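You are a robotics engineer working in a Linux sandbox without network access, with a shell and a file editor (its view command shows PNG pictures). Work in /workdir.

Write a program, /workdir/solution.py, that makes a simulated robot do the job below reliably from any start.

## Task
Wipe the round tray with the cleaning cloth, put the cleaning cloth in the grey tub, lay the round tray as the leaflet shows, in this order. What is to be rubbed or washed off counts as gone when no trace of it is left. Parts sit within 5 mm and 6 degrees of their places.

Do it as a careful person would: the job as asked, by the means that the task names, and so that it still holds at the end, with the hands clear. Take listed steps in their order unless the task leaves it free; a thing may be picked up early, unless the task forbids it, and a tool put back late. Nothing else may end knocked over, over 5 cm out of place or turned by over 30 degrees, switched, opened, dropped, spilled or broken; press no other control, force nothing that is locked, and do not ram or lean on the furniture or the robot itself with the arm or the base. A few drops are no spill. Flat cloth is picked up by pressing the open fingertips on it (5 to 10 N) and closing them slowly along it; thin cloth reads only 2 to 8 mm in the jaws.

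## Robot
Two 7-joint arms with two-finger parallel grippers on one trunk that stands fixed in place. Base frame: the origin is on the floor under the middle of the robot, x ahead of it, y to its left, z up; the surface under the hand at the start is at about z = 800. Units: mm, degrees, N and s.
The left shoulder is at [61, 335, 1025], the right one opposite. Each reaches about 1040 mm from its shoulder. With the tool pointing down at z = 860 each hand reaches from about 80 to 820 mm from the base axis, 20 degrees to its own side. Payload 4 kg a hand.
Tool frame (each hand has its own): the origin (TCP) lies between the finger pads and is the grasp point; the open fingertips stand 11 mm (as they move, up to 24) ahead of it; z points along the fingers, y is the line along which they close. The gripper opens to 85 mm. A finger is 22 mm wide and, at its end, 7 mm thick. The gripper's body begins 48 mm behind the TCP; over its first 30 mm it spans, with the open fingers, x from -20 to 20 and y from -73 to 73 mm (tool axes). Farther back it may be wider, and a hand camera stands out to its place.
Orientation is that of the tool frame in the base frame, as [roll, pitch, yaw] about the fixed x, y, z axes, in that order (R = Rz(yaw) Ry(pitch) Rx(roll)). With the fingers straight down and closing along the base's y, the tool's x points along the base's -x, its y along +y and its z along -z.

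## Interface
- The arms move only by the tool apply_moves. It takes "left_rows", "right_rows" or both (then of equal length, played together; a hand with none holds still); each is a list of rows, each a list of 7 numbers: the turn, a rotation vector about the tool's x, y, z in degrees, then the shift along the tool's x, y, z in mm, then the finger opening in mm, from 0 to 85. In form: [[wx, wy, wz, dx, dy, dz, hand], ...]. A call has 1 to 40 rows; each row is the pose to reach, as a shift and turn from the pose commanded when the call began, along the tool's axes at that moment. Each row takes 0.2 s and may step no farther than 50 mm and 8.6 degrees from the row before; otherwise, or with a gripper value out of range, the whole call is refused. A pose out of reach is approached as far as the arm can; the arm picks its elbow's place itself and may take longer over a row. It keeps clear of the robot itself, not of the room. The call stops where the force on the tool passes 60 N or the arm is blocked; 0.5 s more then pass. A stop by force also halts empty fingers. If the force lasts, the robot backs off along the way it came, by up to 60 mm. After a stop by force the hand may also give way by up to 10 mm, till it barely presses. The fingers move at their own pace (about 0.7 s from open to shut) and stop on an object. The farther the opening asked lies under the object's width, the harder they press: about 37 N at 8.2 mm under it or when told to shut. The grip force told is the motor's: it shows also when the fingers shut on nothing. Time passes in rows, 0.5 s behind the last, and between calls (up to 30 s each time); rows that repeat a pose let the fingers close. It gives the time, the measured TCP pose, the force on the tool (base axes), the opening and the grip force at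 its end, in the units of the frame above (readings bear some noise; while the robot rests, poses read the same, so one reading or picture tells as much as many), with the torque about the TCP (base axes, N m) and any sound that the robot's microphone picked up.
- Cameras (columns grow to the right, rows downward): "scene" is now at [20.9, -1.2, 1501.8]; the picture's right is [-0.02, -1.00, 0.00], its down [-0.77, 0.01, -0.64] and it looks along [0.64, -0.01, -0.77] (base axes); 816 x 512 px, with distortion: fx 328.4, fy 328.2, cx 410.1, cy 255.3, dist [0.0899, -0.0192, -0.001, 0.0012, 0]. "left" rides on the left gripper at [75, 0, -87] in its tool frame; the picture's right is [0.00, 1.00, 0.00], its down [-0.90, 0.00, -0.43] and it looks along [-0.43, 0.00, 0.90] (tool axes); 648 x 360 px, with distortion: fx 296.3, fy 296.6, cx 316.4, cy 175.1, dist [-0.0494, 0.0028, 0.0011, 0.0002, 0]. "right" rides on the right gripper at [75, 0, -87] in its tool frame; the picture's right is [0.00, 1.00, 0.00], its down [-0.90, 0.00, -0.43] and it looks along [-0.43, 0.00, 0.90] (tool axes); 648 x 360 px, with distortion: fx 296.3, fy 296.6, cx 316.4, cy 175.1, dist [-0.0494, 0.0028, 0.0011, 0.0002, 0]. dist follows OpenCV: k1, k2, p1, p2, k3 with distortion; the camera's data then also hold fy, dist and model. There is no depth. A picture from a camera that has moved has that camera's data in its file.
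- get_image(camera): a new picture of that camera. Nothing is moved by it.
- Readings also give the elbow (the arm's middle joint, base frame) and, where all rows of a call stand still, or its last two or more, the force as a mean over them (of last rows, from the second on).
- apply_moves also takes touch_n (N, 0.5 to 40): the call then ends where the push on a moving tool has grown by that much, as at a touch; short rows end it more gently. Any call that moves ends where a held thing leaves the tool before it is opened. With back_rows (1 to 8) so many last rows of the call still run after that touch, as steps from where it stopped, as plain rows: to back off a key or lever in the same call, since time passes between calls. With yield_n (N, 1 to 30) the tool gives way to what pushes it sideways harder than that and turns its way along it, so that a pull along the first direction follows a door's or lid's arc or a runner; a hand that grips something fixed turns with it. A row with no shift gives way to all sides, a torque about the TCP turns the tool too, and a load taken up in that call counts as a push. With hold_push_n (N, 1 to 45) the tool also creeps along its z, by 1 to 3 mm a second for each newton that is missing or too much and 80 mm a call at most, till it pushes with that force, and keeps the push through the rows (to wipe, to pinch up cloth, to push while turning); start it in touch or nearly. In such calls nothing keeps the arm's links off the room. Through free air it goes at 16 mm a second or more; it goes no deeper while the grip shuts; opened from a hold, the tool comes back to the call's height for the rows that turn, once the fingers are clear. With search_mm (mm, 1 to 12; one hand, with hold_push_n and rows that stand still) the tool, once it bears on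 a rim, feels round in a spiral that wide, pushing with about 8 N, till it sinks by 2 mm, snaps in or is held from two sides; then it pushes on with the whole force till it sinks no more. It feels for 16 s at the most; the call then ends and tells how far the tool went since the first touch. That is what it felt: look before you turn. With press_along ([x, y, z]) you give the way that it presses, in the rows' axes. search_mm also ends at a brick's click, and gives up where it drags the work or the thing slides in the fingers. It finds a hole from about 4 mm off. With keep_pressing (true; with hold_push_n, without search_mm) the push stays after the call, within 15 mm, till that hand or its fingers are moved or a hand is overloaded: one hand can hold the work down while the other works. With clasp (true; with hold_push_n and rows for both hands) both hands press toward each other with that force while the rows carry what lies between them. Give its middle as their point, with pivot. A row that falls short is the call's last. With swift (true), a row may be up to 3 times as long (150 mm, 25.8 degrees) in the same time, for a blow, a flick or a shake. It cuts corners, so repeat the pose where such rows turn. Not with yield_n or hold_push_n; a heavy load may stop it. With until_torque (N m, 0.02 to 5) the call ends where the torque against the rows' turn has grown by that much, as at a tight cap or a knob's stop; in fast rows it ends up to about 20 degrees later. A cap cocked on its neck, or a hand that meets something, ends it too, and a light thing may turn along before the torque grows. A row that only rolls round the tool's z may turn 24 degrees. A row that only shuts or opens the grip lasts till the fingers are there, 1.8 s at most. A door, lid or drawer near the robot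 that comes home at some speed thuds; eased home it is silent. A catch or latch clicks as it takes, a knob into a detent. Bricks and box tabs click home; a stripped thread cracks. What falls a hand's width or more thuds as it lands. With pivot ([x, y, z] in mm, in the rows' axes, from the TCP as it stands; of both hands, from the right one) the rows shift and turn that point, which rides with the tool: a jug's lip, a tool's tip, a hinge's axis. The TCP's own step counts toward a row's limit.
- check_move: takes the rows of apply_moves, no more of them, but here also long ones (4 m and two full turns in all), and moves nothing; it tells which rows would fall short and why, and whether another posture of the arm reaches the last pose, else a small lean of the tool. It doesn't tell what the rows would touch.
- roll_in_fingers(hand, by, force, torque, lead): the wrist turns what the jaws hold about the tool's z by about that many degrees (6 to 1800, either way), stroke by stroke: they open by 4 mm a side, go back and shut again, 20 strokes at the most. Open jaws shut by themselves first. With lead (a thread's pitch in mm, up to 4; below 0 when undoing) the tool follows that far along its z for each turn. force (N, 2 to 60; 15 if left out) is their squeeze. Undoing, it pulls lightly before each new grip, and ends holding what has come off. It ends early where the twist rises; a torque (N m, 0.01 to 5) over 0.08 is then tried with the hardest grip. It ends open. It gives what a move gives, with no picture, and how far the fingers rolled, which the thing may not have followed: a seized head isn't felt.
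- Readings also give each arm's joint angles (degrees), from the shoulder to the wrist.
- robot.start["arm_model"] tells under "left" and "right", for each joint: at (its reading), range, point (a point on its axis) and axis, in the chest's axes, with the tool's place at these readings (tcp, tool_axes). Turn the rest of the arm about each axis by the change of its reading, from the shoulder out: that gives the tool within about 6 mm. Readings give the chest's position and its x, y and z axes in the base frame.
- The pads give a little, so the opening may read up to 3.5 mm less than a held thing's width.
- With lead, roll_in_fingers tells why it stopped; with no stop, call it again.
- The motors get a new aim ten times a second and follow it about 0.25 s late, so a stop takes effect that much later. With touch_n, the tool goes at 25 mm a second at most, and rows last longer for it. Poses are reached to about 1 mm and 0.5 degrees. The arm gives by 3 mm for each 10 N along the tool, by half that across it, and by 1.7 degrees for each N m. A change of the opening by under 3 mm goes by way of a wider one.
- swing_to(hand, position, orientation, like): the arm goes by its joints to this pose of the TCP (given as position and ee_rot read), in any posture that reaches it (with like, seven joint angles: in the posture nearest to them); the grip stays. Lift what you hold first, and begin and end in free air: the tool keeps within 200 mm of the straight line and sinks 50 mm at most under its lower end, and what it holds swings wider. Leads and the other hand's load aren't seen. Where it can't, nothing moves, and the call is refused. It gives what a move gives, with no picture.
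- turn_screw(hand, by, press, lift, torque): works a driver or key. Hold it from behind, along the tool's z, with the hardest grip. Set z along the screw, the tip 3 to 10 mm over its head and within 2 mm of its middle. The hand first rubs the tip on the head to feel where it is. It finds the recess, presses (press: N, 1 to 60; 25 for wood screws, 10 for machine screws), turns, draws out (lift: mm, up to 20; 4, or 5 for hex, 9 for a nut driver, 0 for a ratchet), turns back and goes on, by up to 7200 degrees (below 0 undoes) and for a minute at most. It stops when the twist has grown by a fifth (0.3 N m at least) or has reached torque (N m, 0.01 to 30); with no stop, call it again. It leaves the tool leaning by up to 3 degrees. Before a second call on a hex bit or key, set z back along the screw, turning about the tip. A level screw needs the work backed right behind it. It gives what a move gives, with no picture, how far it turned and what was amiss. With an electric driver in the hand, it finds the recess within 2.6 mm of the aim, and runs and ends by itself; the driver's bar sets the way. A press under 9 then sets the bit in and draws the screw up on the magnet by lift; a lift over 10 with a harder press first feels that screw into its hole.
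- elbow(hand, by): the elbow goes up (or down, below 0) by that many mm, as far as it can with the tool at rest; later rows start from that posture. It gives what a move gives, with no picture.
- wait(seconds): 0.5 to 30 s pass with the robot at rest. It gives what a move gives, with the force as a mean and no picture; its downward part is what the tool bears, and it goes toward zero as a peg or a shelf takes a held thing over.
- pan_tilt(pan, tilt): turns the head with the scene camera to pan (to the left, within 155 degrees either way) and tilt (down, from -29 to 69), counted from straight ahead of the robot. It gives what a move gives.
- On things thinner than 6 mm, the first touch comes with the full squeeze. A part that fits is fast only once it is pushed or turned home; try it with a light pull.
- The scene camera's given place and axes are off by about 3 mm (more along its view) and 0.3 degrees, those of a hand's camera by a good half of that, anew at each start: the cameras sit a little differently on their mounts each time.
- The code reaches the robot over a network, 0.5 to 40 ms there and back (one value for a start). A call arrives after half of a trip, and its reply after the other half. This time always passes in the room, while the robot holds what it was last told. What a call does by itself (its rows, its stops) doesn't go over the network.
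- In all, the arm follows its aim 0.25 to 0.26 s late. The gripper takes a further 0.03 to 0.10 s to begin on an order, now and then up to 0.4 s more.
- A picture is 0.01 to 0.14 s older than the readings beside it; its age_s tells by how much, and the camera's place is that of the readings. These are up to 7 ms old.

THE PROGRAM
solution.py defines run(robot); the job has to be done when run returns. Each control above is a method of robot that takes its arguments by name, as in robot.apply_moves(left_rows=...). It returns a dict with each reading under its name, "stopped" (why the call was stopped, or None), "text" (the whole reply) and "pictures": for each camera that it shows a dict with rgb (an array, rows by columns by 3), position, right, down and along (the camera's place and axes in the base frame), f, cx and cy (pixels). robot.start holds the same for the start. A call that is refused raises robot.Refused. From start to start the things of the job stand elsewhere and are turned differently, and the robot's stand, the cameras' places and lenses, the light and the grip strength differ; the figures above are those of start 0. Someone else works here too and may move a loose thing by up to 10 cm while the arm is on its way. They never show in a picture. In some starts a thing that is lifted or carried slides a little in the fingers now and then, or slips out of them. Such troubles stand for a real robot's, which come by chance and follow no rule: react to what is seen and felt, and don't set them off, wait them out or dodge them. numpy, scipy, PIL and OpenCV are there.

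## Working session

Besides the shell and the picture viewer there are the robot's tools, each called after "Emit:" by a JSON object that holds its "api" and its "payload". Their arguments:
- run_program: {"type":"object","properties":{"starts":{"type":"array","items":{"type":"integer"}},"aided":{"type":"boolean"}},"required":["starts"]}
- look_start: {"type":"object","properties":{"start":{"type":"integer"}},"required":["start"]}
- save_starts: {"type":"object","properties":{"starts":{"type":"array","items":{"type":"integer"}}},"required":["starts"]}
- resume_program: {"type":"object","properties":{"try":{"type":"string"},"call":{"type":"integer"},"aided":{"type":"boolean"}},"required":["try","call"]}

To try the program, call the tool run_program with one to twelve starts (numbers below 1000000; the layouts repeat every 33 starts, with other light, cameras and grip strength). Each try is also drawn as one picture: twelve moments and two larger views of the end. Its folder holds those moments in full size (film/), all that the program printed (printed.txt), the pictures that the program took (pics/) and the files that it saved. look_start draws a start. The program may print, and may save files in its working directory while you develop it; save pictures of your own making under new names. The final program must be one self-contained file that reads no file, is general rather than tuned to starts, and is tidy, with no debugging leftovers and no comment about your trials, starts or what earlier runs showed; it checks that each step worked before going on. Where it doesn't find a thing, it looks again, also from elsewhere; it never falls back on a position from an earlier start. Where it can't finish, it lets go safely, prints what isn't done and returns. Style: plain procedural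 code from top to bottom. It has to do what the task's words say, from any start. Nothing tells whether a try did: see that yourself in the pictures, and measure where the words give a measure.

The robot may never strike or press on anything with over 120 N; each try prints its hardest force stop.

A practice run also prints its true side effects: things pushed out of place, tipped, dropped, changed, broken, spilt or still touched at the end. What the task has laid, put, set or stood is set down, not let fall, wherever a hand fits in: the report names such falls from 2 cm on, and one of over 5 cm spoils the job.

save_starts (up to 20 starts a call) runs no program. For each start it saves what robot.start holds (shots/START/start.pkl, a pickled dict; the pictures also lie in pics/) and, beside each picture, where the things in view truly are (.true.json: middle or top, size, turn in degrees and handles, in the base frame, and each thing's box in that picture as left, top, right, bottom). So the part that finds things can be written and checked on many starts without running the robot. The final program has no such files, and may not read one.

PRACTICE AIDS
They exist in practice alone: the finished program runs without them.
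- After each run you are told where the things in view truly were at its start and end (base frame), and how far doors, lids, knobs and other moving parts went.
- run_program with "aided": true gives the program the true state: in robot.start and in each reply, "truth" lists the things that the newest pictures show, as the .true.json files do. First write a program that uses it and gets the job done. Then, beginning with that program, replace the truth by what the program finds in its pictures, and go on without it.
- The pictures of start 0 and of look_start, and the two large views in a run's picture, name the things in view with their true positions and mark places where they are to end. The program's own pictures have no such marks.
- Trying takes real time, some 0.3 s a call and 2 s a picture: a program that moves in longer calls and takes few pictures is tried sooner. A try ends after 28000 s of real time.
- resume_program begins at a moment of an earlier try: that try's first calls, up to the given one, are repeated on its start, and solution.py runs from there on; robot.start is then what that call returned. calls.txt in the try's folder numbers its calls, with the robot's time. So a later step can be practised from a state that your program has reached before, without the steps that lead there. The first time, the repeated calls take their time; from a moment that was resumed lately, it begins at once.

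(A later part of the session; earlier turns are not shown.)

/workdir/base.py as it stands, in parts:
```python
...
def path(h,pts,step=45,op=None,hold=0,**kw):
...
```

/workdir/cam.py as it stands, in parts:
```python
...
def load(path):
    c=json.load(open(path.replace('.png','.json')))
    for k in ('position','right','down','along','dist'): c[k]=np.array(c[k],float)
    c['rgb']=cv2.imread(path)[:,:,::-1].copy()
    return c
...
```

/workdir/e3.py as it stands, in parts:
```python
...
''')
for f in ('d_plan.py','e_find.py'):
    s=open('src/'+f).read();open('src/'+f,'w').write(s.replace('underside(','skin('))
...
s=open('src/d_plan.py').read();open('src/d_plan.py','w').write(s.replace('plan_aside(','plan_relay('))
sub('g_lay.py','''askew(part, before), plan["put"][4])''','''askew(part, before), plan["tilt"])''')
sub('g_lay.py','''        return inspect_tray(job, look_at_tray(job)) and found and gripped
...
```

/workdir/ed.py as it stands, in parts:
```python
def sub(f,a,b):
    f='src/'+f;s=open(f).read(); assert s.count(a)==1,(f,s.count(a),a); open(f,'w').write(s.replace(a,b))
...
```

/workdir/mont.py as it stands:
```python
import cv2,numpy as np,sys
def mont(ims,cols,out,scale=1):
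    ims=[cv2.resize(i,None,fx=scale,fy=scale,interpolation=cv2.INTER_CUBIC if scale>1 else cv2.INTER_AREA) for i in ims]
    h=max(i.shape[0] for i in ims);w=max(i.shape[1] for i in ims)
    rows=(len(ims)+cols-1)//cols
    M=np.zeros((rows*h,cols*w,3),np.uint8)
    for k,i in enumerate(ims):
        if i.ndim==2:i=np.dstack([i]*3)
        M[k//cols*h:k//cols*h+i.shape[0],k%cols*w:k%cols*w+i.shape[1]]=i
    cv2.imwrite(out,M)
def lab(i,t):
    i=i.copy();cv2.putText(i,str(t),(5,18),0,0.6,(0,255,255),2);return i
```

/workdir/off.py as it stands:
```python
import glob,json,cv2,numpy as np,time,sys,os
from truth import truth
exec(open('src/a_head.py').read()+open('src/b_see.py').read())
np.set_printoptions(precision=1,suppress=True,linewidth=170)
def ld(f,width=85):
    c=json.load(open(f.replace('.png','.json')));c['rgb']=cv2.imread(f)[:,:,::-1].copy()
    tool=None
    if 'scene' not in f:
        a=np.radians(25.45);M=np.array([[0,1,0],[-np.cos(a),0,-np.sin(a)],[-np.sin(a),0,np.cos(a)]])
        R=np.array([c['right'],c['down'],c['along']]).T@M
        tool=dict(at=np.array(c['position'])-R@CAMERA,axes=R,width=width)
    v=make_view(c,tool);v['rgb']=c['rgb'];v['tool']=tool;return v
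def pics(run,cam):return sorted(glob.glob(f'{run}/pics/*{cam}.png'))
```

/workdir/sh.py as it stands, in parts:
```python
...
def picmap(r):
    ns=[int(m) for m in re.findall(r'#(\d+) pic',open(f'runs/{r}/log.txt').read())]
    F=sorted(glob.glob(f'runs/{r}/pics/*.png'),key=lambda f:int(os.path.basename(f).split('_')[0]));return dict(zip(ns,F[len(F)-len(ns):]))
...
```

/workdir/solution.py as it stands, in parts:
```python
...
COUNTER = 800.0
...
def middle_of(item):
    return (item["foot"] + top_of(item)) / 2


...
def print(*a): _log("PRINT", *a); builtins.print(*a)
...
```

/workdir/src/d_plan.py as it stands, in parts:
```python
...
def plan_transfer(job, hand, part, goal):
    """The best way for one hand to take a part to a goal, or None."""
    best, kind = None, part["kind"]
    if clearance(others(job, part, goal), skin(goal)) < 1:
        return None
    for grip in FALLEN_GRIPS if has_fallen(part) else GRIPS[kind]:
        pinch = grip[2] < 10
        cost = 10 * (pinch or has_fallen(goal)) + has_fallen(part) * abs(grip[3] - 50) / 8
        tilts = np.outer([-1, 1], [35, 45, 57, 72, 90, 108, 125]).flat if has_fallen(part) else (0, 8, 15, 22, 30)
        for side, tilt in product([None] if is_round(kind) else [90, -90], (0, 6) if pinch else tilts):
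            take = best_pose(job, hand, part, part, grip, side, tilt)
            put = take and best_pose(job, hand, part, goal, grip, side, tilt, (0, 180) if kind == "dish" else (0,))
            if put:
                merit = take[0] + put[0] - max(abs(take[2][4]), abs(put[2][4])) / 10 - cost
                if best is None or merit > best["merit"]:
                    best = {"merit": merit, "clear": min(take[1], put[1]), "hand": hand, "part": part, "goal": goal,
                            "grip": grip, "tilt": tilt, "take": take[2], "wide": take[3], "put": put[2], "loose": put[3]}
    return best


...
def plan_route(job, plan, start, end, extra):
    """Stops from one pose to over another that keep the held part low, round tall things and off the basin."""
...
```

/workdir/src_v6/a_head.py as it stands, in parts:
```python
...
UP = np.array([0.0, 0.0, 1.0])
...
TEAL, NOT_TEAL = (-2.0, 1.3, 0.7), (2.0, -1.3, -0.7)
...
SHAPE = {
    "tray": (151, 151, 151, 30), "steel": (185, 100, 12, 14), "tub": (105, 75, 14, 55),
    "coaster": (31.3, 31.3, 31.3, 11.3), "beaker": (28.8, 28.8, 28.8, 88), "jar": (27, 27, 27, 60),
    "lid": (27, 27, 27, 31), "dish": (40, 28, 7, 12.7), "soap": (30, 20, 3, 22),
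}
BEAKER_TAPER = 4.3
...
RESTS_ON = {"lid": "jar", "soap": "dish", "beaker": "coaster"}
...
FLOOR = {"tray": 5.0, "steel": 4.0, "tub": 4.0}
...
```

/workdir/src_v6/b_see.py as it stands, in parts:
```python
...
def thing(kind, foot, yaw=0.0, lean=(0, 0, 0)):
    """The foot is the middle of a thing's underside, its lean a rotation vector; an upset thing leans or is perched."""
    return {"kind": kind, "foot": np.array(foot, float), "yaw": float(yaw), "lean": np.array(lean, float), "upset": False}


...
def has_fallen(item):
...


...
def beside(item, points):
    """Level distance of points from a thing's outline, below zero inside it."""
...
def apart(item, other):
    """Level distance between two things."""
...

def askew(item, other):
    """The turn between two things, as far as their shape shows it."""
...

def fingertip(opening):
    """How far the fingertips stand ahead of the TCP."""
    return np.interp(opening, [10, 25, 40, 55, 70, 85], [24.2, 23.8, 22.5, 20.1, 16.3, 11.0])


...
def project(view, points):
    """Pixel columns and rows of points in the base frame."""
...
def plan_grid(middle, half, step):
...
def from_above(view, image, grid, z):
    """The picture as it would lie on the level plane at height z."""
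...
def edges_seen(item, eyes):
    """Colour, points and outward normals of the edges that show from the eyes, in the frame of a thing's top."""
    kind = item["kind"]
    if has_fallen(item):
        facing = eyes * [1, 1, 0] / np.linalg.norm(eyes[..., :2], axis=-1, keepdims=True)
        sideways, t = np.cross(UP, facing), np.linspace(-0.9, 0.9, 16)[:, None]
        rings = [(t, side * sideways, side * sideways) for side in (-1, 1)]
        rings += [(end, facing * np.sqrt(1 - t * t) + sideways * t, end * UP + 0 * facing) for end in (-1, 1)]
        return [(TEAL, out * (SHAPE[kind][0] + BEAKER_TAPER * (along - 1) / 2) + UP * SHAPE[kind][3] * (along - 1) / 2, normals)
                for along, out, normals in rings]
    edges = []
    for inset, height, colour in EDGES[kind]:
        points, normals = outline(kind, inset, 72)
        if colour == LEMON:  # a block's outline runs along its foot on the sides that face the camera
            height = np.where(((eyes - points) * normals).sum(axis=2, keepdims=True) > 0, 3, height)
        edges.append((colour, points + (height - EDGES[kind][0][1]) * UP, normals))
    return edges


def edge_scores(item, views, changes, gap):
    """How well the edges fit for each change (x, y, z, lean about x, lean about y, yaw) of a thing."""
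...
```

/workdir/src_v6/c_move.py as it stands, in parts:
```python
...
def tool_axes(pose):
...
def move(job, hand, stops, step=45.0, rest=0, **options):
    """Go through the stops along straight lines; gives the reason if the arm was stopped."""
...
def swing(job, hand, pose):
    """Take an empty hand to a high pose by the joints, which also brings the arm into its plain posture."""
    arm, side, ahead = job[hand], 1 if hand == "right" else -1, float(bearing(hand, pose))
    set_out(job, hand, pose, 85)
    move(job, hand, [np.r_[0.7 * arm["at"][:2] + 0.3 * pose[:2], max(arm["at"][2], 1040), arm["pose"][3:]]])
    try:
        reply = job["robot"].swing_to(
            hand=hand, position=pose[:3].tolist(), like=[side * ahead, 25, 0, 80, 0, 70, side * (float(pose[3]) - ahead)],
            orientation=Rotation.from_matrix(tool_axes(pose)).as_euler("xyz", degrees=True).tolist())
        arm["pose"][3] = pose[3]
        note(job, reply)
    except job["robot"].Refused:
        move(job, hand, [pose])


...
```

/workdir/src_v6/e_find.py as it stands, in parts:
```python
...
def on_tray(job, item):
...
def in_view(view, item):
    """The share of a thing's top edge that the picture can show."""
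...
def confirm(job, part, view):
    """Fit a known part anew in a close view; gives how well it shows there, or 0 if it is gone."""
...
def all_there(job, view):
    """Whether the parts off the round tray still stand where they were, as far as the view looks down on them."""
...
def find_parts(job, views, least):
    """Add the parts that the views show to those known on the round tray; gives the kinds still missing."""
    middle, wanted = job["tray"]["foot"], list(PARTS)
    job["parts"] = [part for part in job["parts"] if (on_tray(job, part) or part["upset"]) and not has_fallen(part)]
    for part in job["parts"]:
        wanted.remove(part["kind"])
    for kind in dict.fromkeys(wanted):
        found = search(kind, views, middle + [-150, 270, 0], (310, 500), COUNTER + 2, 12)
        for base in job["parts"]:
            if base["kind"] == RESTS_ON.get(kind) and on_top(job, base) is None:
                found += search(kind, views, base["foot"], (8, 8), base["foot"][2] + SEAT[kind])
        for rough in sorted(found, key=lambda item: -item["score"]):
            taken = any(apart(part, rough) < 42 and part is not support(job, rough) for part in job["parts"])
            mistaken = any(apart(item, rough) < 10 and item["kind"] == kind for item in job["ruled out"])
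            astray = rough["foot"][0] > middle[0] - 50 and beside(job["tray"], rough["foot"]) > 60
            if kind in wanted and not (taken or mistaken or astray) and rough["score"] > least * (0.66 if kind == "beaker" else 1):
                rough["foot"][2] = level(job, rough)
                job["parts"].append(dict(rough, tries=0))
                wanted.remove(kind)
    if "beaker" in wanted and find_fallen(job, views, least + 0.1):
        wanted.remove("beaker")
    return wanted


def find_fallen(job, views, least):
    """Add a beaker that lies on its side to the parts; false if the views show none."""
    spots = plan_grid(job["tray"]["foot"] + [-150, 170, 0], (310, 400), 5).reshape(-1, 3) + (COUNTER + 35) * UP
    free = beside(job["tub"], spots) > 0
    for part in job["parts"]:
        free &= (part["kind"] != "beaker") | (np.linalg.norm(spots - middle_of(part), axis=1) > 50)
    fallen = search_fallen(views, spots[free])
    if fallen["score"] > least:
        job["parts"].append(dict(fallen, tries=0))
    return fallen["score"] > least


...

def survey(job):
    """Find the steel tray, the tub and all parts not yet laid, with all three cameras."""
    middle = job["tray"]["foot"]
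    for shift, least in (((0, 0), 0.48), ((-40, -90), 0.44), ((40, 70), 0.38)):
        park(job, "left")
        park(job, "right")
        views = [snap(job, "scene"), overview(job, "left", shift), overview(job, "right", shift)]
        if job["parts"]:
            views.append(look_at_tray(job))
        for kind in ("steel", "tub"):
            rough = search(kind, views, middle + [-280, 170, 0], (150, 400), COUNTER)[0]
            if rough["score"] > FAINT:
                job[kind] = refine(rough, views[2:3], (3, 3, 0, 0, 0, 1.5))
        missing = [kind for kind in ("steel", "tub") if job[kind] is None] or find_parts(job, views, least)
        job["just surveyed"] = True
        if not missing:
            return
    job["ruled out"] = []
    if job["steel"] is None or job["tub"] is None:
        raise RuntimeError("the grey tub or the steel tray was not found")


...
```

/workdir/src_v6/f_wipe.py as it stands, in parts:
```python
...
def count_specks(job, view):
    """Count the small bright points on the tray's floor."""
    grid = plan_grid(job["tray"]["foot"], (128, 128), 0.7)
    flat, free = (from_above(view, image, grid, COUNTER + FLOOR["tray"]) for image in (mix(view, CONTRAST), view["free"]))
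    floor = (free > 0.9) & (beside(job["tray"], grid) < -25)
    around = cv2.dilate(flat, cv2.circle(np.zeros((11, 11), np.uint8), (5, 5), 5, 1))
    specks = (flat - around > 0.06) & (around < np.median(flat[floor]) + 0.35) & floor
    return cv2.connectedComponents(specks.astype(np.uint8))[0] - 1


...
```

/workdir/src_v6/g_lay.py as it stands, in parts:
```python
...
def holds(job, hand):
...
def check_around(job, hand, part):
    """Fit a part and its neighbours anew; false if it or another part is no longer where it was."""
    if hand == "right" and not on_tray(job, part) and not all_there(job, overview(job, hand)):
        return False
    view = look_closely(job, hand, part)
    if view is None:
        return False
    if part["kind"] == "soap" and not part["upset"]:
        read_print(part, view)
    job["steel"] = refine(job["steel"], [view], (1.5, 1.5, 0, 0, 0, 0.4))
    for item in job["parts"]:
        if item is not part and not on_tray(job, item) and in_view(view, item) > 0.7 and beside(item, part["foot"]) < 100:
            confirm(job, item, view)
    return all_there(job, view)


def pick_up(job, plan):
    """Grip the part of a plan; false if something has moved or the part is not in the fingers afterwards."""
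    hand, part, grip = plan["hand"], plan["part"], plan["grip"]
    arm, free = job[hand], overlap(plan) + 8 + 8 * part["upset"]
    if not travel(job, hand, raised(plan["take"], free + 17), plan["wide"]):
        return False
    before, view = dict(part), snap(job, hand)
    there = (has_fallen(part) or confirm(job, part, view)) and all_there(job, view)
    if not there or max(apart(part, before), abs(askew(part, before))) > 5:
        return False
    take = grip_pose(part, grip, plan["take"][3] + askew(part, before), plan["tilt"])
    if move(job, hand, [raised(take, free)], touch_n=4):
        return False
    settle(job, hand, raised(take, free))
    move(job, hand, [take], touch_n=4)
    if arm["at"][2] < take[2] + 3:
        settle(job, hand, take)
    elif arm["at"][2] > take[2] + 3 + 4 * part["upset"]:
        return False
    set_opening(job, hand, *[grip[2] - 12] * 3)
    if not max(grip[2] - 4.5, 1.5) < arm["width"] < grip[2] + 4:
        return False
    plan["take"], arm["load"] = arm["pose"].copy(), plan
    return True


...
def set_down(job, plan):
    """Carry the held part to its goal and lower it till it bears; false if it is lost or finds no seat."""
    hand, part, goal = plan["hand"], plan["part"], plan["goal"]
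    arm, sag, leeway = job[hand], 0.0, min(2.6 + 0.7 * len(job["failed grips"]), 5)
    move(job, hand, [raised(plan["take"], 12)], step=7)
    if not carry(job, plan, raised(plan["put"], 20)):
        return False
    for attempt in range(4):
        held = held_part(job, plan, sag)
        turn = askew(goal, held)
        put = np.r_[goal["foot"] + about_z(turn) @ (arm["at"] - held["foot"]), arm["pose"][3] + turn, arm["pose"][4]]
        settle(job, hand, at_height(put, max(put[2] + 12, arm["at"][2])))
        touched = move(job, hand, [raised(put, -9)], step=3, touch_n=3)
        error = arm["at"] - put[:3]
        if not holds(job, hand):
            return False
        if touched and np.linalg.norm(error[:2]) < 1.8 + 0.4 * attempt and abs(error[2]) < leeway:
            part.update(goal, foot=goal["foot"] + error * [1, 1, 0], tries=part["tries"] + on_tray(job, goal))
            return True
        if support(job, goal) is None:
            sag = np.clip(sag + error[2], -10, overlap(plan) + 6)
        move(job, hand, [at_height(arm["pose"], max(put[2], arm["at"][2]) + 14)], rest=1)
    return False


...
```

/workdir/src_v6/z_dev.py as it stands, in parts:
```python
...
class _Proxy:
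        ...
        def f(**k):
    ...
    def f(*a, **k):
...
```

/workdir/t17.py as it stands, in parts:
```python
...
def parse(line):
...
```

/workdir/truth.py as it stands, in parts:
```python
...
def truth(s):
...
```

View /workdir/v/m.png

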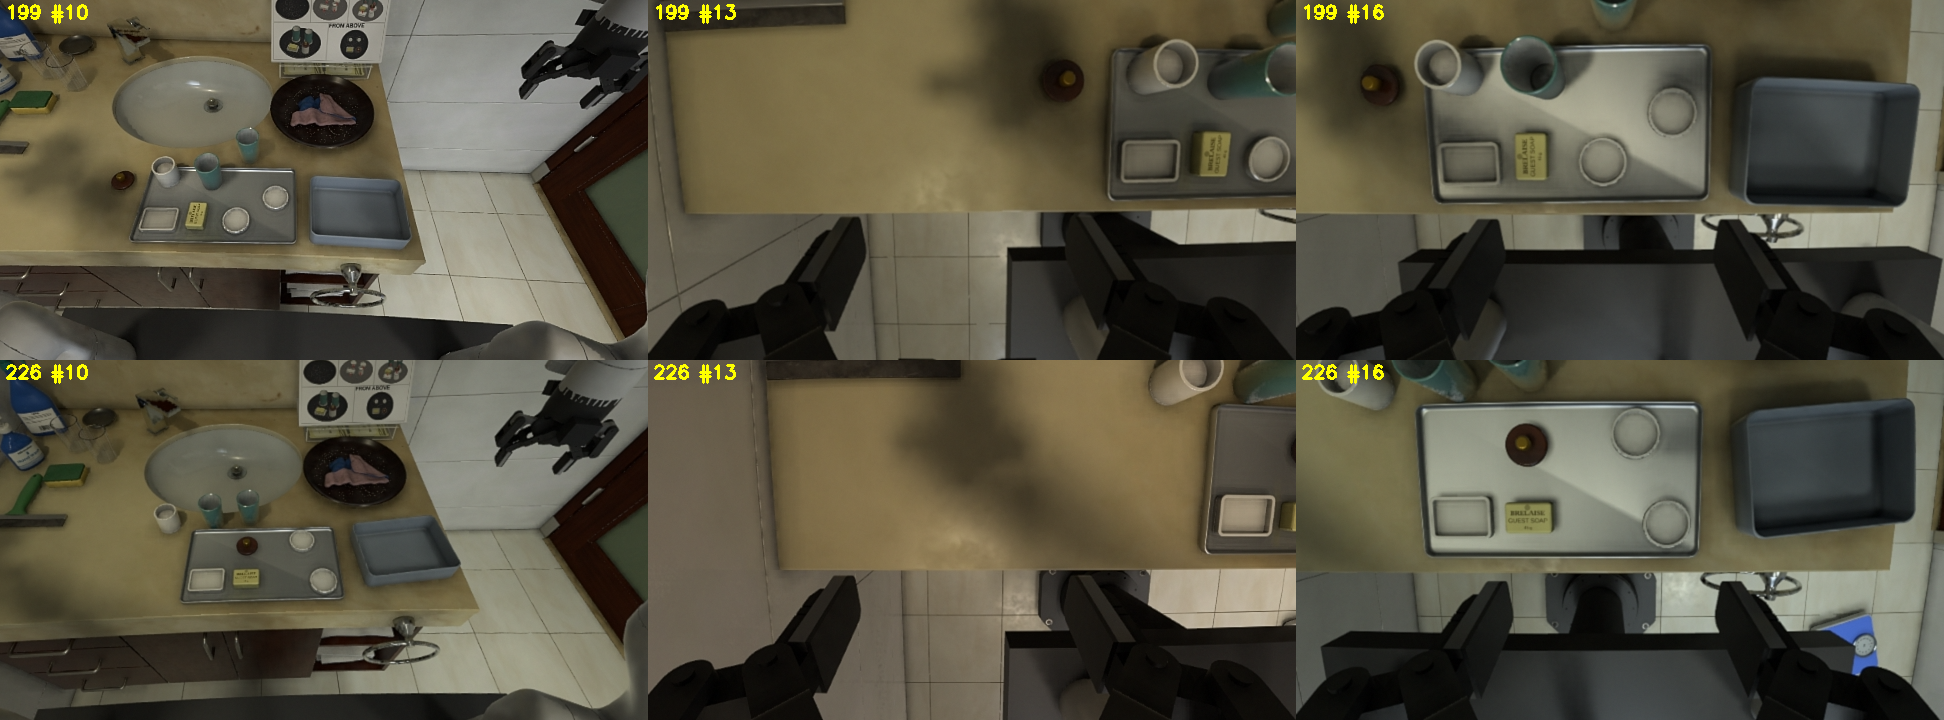

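```bash
cd /workdir && cat > /tmp/p5.py <<'E'
import sys;sys.path.insert(0,'/workdir')
from ed import *
sub('e_find.py','''    if "beaker" in wanted and find_fallen(job, views, least + 0.1):
        wanted.remove("beaker")
''','')
sub('e_find.py','''    if fallen["score"] > least:
        job["parts"].append(dict(fallen, tries=0))
    return fallen["score"] > least
''','''    if fallen["score"] < least or middle_of(fallen)[2] < COUNTER + 12:
        return False
    job["parts"].append(dict(fallen, tries=0))
    return True
''')
sub('e_find.py','def survey(job):','def survey(job, laying=True):')
sub('e_find.py','(((0, 0), 0.48), ((-40, -90), 0.44), ((40, 70), 0.38))','(((0, 0), 0.48), ((45, 50), 0.46), ((-40, -90), 0.42), ((60, -30), 0.38))')
sub('e_find.py','''        job["just surveyed"] = True
''','''        if laying and "beaker" in missing and find_fallen(job, views, least + 0.1):
            missing.remove("beaker")
        job["just surveyed"] = True
''')
sub('g_lay.py','''        survey(job)
        calibrate''','''        survey(job, laying=False)
        calibrate''')
E
python /tmp/p5.py; ./build.sh; python -m pyflakes solution.py 2>&1 | head; awk '{ if (length($0)>125) c++ } END {print c" lines >125"}' solution.py; awk '{print length($0)}' solution.py | sort -n | tail -3; ls shots | wc -l; ls shots | tr '\n' ' '; cat leaf.py | head -30; python - <<'E'
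import json
print(json.dumps(json.load(open('/workdir/shots/3/pics/000_scene.true.json')))[:1500])
E
```

```text
1361 solution.py
python3.13: No module named pyflakes
5 lines >125
128
129
131
33
0 1 10 11 12 13 14 15 16 17 18 19 2 20 21 22 23 24 25 26 27 28 29 3 30 31 32 4 5 6 7 8 9 from cam import *
from scipy.optimize import least_squares, minimize
cs=[load(f'runs/005_start24/pics/{n}_right.png') for n in ('009','011','013','015','007','018')]
def planeimg(c,p,res=0.1,w=110):
    a=np.radians(p[1]);b=np.radians(p[2])
    up=np.array([np.sin(a),0,np.cos(a)]);ex=np.array([np.sin(b),-np.cos(b),0]);ex-=up*(ex@up);ex/=np.linalg.norm(ex)
    n=np.cross(ex,up)
    return rect(c,np.array([877.4,-341.4,908.2])+n*p[0],ex,-up,w,w,res)
def cost(p):
    I=[cv2.GaussianBlur(planeimg(c,p,0.4,84).mean(2),(0,0),1) for c in cs[:5]]
    I=[(i-i.mean())/i.std() for i in I]
    m=np.mean(I,0);return sum(((i-m)**2).mean() for i in I)
r=minimize(cost,[0,34,0],method='Nelder-Mead',options=dict(initial_simplex=[[0,34,0],[2,34,0],[0,36,0],[0,34,2]]));print(r.x,r.fun)
I=[planeimg(c,r.x).astype(np.float32) for c in cs[:4]]
A=[I[0]]
for i in I[1:]:
    W=np.eye(2,3,dtype=np.float32)
    m=np.zeros(i.shape[:2],np.uint8);cv2.circle(m,(550,550),430,1,-1)
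    _,W=cv2.findTransformECC(I[0].mean(2),i.mean(2),W,cv2.MOTION_AFFINE,(3,100,1e-6),m,5);print(W)
    A.append(cv2.warpAffine(i,W,i.shape[:2],flags=cv2.INTER_CUBIC|cv2.WARP_INVERSE_MAP))
M=np.mean(A,0);np.save('v/plan.npy',M)
cv2.imwrite('v/a.png',np.clip((M/255)**0.7*300,0,255)[:,:,::-1].astype(np.uint8))
{"time_s": 0.0, "things": [{"name": "cleaning cloth", "centre": [686.0, -245.0, 818.0], "corners": [[750.0, -271.0, 821.0], [728.0, -182.0, 809.0], [635.0, -163.0, 807.0], [647.0, -341.0, 814.0]], "top_z": 835.0, "box": [375, 177, 434, 215]}, {"name": "round tray", "centre": [692.0, -245.0, 815.0], "size": [302.0, 302.0, 30.0], "yaw": -90.0, "tilt": 0, "foot_top_z": [800.0, 830.0], "box": [350, 158, 449, 228]}, {"name": "cloth tub", "top": [376.0, -310.0, 804.0], "size": [204.0, 144.0], "yaw": -99.0}, {"name": "coaster", "centre": [339.0, -20.0, 810.0], "size": [63.0, 63.0, 12.0], "yaw": -90.0, "tilt": 0, "foot_top_z": [804.0, 815.0], "box": [346, 303, 374, 330]}, {"name": "tooth beaker", "centre": [431.0, -20.0, 848.0], "size": [58.0, 57.0, 88.0], "yaw": -90.0, "tilt": 0, "foot_top_z": [804.0, 892.0], "box": [332, 257, 360, 293]}, {"name": "coaster", "centre": [339.0, -110.0, 810.0], "size": [63.0, 63.0, 12.0], "yaw": -90.0, "tilt": 0, "foot_top_z": [804.0, 815.0], "box": [383, 292, 409, 317]}, {"name": "tooth beaker", "centre": [431.0, -110.0, 848.0], "size": [58.0, 57.0, 88.0], "yaw": -90.0, "tilt": 0, "foot_top_z": [804.0, 892.0], "box": [370, 246, 394, 282]}, {"name": "oblong soap dish", "centre": [339.0, 155.0, 810.0], "size": [80.0, 56.0, 13.0], "yaw": -90.0, "tilt": 0, "foot_top_z": [804.0, 817.0], "box": [262, 325, 304, 362]}, {"name": "wrapped soap", "centre": [339.0, 63.0, 815.0], "size": [60.0, 40.0, 22.0], "yaw": -90.0, "tilt": 0, "foot_top_z": [804.0, 826.0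], "b
```

```bash
cd /workdir && cat > t21.py <<'E'
from off import *
from mont import *
ims=[]
a=np.radians(31)
for s in range(33):
    v=ld(f'shots/{s}/pics/000_scene.png');c=[t for t in truth(s) if t['kind']=='tray'][0]['p']
    U,V=np.meshgrid(np.arange(170,-170,-1.3),np.arange(420,-10,-1.3))
    P=np.stack([c[0]+158+V*np.sin(a),c[1]+U,866+V*np.cos(a)],-1)
    u,w=project(v,P);im=cv2.remap(v['rgb'],u.astype('f'),w.astype('f'),cv2.INTER_CUBIC)[:,:,::-1].copy()
    ims.append(lab(im,str(s)))
mont(ims,9,'v/m.png',0.85)
E
python t21.py
```

```text
(no output)
```

View /workdir/v/m.png

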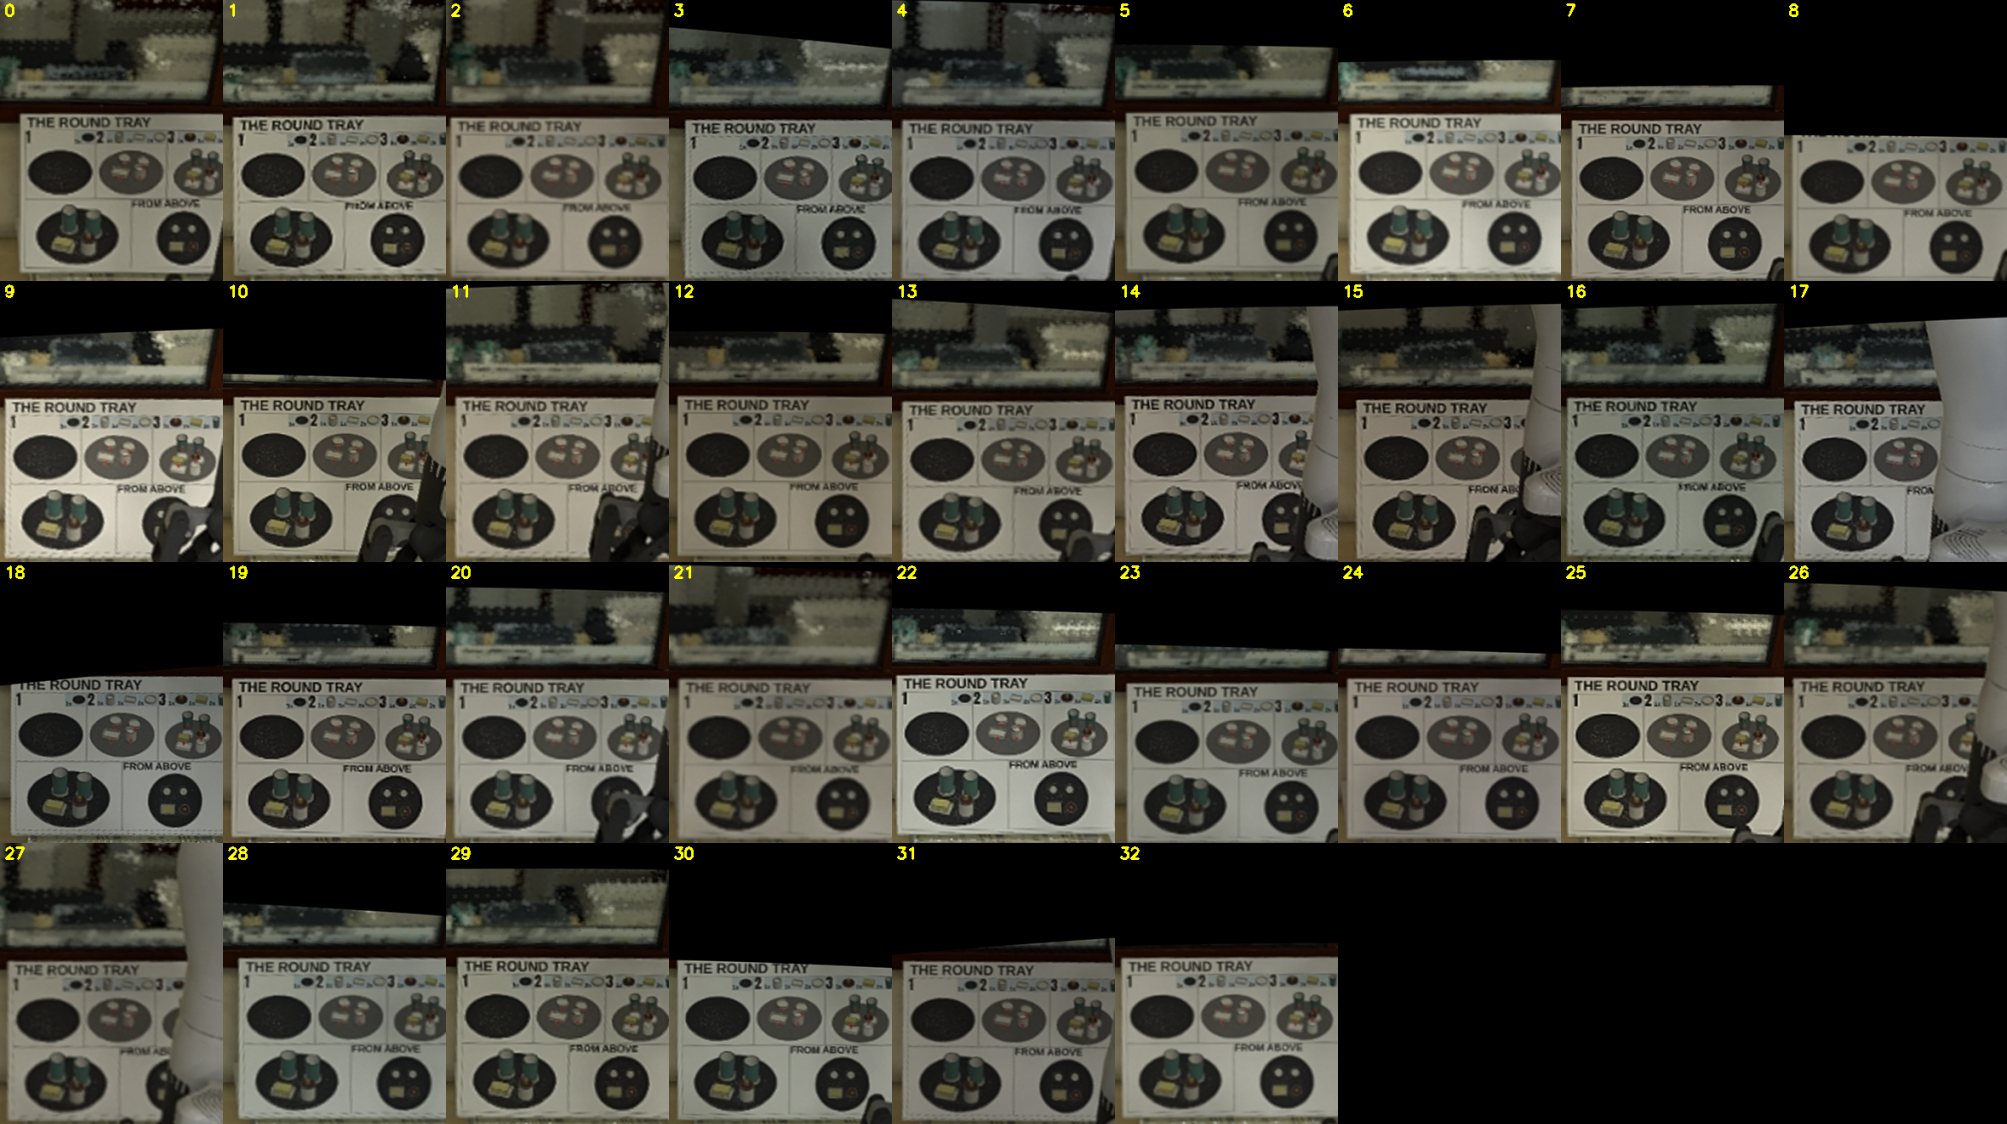

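```bash
cd /workdir && python - <<'E'
import cv2,glob
from mont import *
F=sorted(glob.glob('runs/005_start24/pics/*right.png'));print(F)
ims=[lab(cv2.imread(f),f[-13:]) for f in F[1:7]]
mont(ims,3,'v/m.png',1.0)
E
ls runs/018_start300/ runs/018_start300/film | head -40
```

```text
['runs/005_start24/pics/000_right.png', 'runs/005_start24/pics/002_right.png', 'runs/005_start24/pics/004_right.png', 'runs/005_start24/pics/007_right.png', 'runs/005_start24/pics/009_right.png', 'runs/005_start24/pics/011_right.png', 'runs/005_start24/pics/013_right.png', 'runs/005_start24/pics/015_right.png', 'runs/005_start24/pics/018_right.png', 'runs/005_start24/pics/020_right.png', 'runs/005_start24/pics/022_right.png', 'runs/005_start24/pics/024_right.png']
runs/018_start300/:
calls.txt
film
film.png
log.txt
pics
printed.txt
solution.py

runs/018_start300/film:
00_0s.png
01_23s.png
02_57s.png
03_82s.png
04_114s.png
05_150s.png
06_170s.png
07_223s.png
08_298s.png
09_376s.png
10_468s.png
11_561s.png
```

View /workdir/v/m.png

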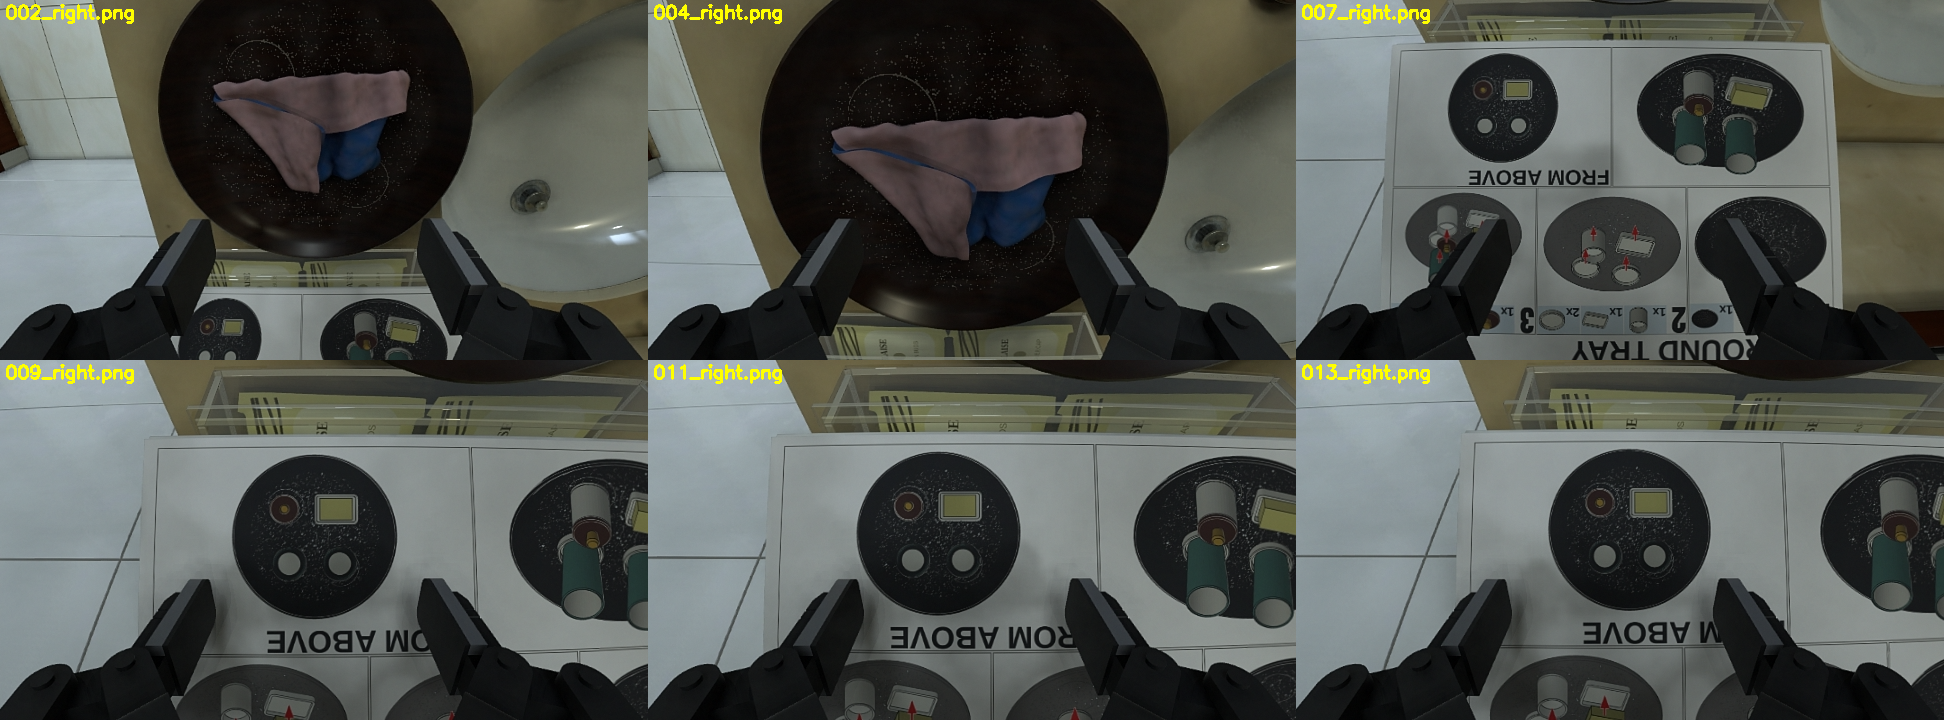

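View /workdir/runs/018_start300/film.png

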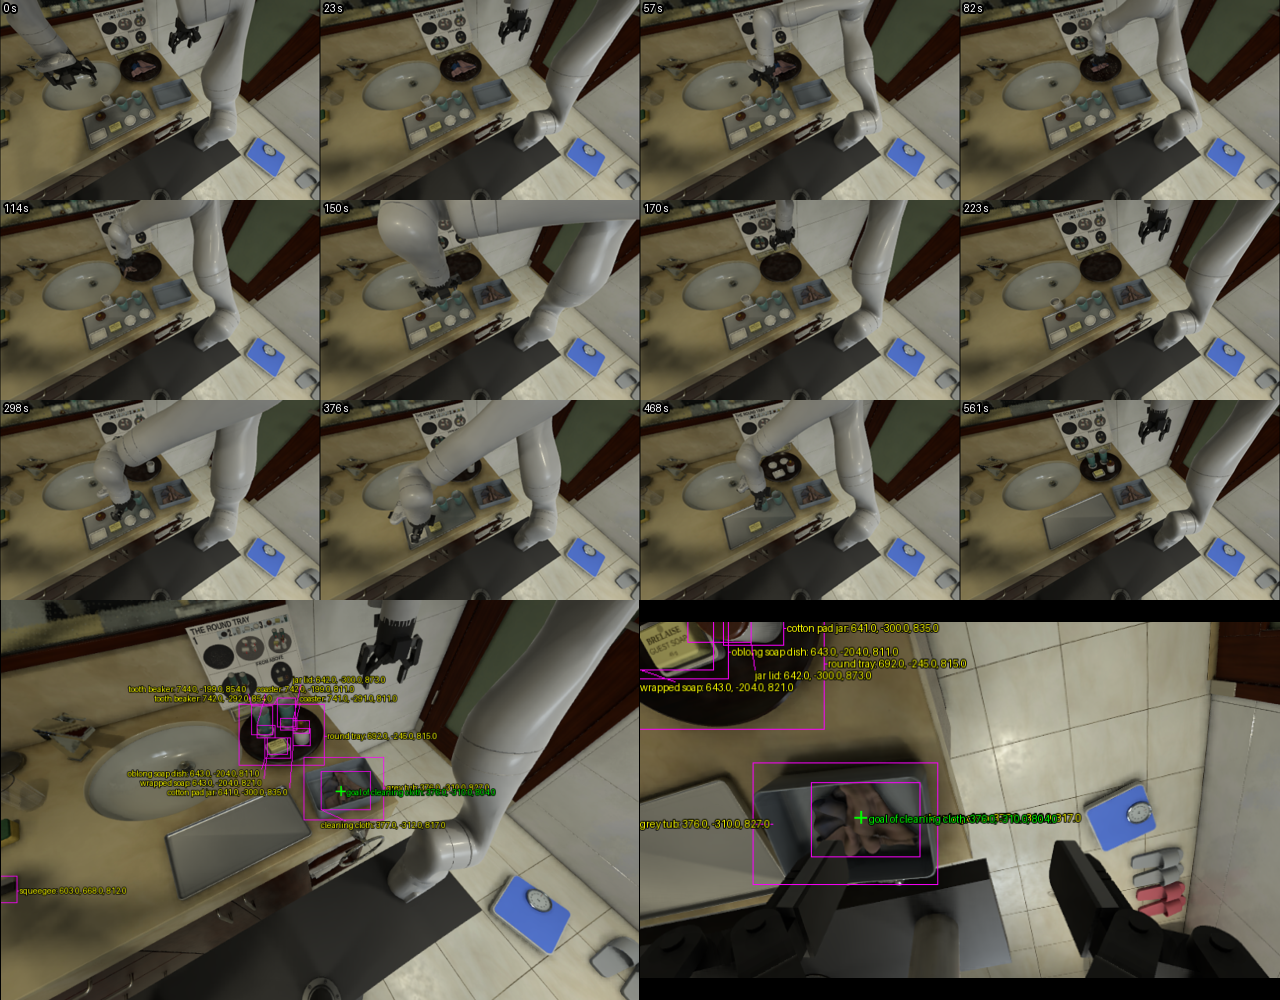

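```bash
cd /workdir && awk 'length($0)>120 {print FILENAME":"FNR": "length($0)": "$0}' src/[a-g]_*.py; python - <<'E'
import ast,re
s=open('/workdir/solution.py').read();t=ast.parse(s)
names=[n.id for n in ast.walk(t) if isinstance(n,ast.Name) and isinstance(n.ctx,ast.Load)]
for n in t.body:
    ids=[n.name] if isinstance(n,ast.FunctionDef) else [x.id for x in ast.walk(n) if isinstance(x,ast.Name) and isinstance(x.ctx,ast.Store)] if isinstance(n,ast.Assign) else [a.asname or a.name for a in n.names] if isinstance(n,(ast.Import,ast.ImportFrom)) else []
    for i in ids:
        if i not in names:print('unused',i)
    if isinstance(n,ast.FunctionDef):
        L={x.id for x in ast.walk(n) if isinstance(x,ast.Name) and isinstance(x.ctx,ast.Load)}
        for v in {x.id for x in ast.walk(n) if isinstance(x,ast.Name) and isinstance(x.ctx,ast.Store)}|{a.arg for a in n.args.args}:
            if v not in L and v!='_':print('unused local',n.name,v)
E
```

```text
src/b_see.py:19: 122:     return {"kind": kind, "foot": np.array(foot, float), "yaw": float(yaw), "lean": np.array(lean, float), "upset": False}
src/b_see.py:207: 128:         return [(TEAL, out * (SHAPE[kind][0] + BEAKER_TAPER * (along - 1) / 2) + UP * SHAPE[kind][3] * (along - 1) / 2, normals)
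src/c_move.py:98: 122:             hand=hand, position=pose[:3].tolist(), like=[side * ahead, 25, 0, 80, 0, 70, side * (float(pose[3]) - ahead)],
src/d_plan.py:97: 121:                             "grip": grip, "tilt": tilt, "take": take[2], "wide": take[3], "put": put[2], "loose": put[3]}
src/d_plan.py:103: 123:     return np.linalg.norm((points - job["tray"]["foot"] - [60, 400, 0])[..., :2] / np.add([200, 245], margin), axis=-1) < 1
src/d_plan.py:160: 121:     size, yaws = SHAPE[part["kind"]][0], [0] if is_round(part["kind"]) else LEAFLET_YAW + np.array([0, 45, -45, 90, -90])
src/e_find.py:7: 127:     return next((part for part in job["parts"] if part["kind"] == RESTS_ON.get(item["kind"]) and apart(part, item) < 12), None)
src/e_find.py:170: 126:         if in_view(view, part) > 0.7 and (not confirm(job, seen, view) or max(apart(seen, part), abs(askew(seen, part))) > 3):
src/e_find.py:190: 131:             if kind in wanted and not (taken or mistaken or astray) and rough["score"] > least * (0.66 if kind == "beaker" else 1):
src/f_wipe.py:99: 122:     flat, free = (from_above(view, image, grid, COUNTER + FLOOR["tray"]) for image in (mix(view, CONTRAST), view["free"]))
src/g_lay.py:20: 122:         if item is not part and not on_tray(job, item) and in_view(view, item) > 0.7 and beside(item, part["foot"]) < 100:
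src/g_lay.py:55: 124:         if holds(job, hand) and not move(job, hand, plan_route(job, plan, job[hand]["pose"], pose, extra), step=32, rest=1):
src/g_lay.py:70: 129:     return thing(part["kind"], foot + shift * (0.5 if np.linalg.norm(shift) < 2.5 else 1), gripped["yaw"] + askew(seen, gripped))
src/g_lay.py:195: 123:         job[hand] = {"pose": np.array([0.0, 0, 0, heading, 0]), "opening": 85.0, "camera shift": np.zeros(3), "load": None}
unused run
```

```bash
cd /workdir && cat > /tmp/p6.py <<'E'
import sys;sys.path.insert(0,'/workdir')
from ed import *
sub('b_see.py','''    return {"kind": kind, "foot": np.array(foot, float), "yaw": float(yaw), "lean": np.array(lean, float), "upset": False}''',
'''    return dict(kind=kind, foot=np.array(foot, float), yaw=float(yaw), lean=np.array(lean, float), upset=False)''')
sub('b_see.py','''        rings = [(t, side * sideways, side * sideways) for side in (-1, 1)]
        rings += [(end, facing * np.sqrt(1 - t * t) + sideways * t, end * UP + 0 * facing) for end in (-1, 1)]
        return [(TEAL, out * (SHAPE[kind][0] + BEAKER_TAPER * (along - 1) / 2) + UP * SHAPE[kind][3] * (along - 1) / 2, normals)
                for along, out, normals in rings]
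''','''        arc = facing * np.sqrt(1 - t * t) + sideways * t
        lines = [((1 - t) / 2, side * sideways, side * sideways) for side in (-1, 1)]
        lines += [(1, arc, -UP), (0, arc, UP)]
        return [(TEAL, out * (SHAPE[kind][0] - BEAKER_TAPER * depth) - UP * SHAPE[kind][3] * depth, normals)
                for depth, out, normals in lines]
''')
sub('c_move.py','''    try:
        reply = job["robot"].swing_to(
            hand=hand, position=pose[:3].tolist(), like=[side * ahead, 25, 0, 80, 0, 70, side * (float(pose[3]) - ahead)],
            orientation=Rotation.from_matrix(tool_axes(pose)).as_euler("xyz", degrees=True).tolist())
''','''    posture = [side * ahead, 25, 0, 80, 0, 70, side * (float(pose[3]) - ahead)]
    angles = Rotation.from_matrix(tool_axes(pose)).as_euler("xyz", degrees=True).tolist()
    try:
        reply = job["robot"].swing_to(hand=hand, position=pose[:3].tolist(), orientation=angles, like=posture)
''')
sub('d_plan.py','''                    best = {"merit": merit, "clear": min(take[1], put[1]), "hand": hand, "part": part, "goal": goal,
                            "grip": grip, "tilt": tilt, "take": take[2], "wide": take[3], "put": put[2], "loose": put[3]}''',
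'''                    best = dict(merit=merit, clear=min(take[1], put[1]), hand=hand, part=part, goal=goal, grip=grip,
                                tilt=tilt, take=take[2], wide=take[3], put=put[2], loose=put[3])''')
sub('d_plan.py','''    return np.linalg.norm((points - job["tray"]["foot"] - [60, 400, 0])[..., :2] / np.add([200, 245], margin), axis=-1) < 1''',
'''    offsets = (points - job["tray"]["foot"])[..., :2] - [60, 400]
    return np.linalg.norm(offsets / np.add([200, 245], margin), axis=-1) < 1''')
sub('d_plan.py','''    size, yaws = SHAPE[part["kind"]][0], [0] if''','''    size = SHAPE[part["kind"]][0]
    yaws = [0] if''')
sub('e_find.py','''    return next((part for part in job["parts"] if part["kind"] == RESTS_ON.get(item["kind"]) and apart(part, item) < 12), None)''',
'''    kind = RESTS_ON.get(item["kind"])
    return next((part for part in job["parts"] if part["kind"] == kind and apart(part, item) < 12), None)''')
sub('b_see.py','''def fingertip(opening):''','''def mismatch(item, other):
    """The shift in mm or the turn in degrees between two things, whichever is more."""
    return max(apart(item, other), abs(askew(item, other)))


def fingertip(opening):''')
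sub('e_find.py','max(apart(seen, part), abs(askew(seen, part))) > 3','mismatch(seen, part) > 3')
sub('g_lay.py','''    there = (has_fallen(part) or confirm(job, part, view)) and all_there(job, view)
    if not there or max(apart(part, before), abs(askew(part, before))) > 5:''','''    if not ((has_fallen(part) or confirm(job, part, view)) and all_there(job, view)) or mismatch(part, before) > 5:''')
sub('e_find.py','''            if kind in wanted and not (taken or mistaken or astray) and rough["score"] > least * (0.66 if kind == "beaker" else 1):''',
'''            shown = rough["score"] > least * (0.66 if kind == "beaker" else 1)
            if kind in wanted and shown and not (taken or mistaken or astray):''')
sub('f_wipe.py','''    grid = plan_grid(job["tray"]["foot"], (128, 128), 0.7)
    flat, free = (from_above(view, image, grid, COUNTER + FLOOR["tray"]) for image''','''    grid, z = plan_grid(job["tray"]["foot"], (128, 128), 0.7), COUNTER + FLOOR["tray"]
    flat, free = (from_above(view, image, grid, z) for image''')
sub('g_lay.py','''    for item in job["parts"]:
        if item is not part and not on_tray(job, item) and in_view(view, item) > 0.7 and beside(item, part["foot"]) < 100:''',
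'''    for item in [item for item in job["parts"] if item is not part and not on_tray(job, item)]:
        if in_view(view, item) > 0.7 and beside(item, part["foot"]) < 100:''')
sub('g_lay.py','''        if holds(job, hand) and not move(job, hand, plan_route(job, plan, job[hand]["pose"], pose, extra), step=32, rest=1):
            return holds(job, hand)''','''        if not holds(job, hand):
            break
        if not move(job, hand, plan_route(job, plan, job[hand]["pose"], pose, extra), step=32, rest=1):
            return holds(job, hand)''')
sub('g_lay.py','''    return thing(part["kind"], foot + shift * (0.5 if np.linalg.norm(shift) < 2.5 else 1), gripped["yaw"] + askew(seen, gripped))''',
'''    trust = 0.5 if np.linalg.norm(shift) < 2.5 else 1
    return thing(part["kind"], foot + trust * shift, gripped["yaw"] + askew(seen, gripped))''')
sub('g_lay.py','''        job[hand] = {"pose": np.array([0.0, 0, 0, heading, 0]), "opening": 85.0, "camera shift": np.zeros(3), "load": None}''',
'''        job[hand] = {"pose": np.r_[0.0, 0, 0, heading, 0], "opening": 85.0, "camera shift": np.zeros(3), "load": None}''')
E
python /tmp/p6.py; awk 'length($0)>120 {print FILENAME":"FNR": "length($0)}' src/[a-g]_*.py; cat > /tmp/cmp.py <<'E'
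import sys;sys.path.insert(0,'/workdir')
from off import *
from sh import picmap
v=ld(picmap('020_start215')[395]);b=thing('beaker',[385.9,183.6,823.7],0,[-38.2,-76.2,0])
ch=np.random.default_rng(0).normal(size=(5,6))*2
print(edge_scores(b,[v],ch,1.2)*1000)
exec(open('src_v6/b_see.py').read());print(edge_scores(b,[v],ch,1.2)*1000)
E
python /tmp/cmp.py; ./build.sh dev
```

```text
[537.7 471.1 192.6 300.3 674.2]
[537.7 471.1 192.6 300.3 674.2]
1441 solution.py
```

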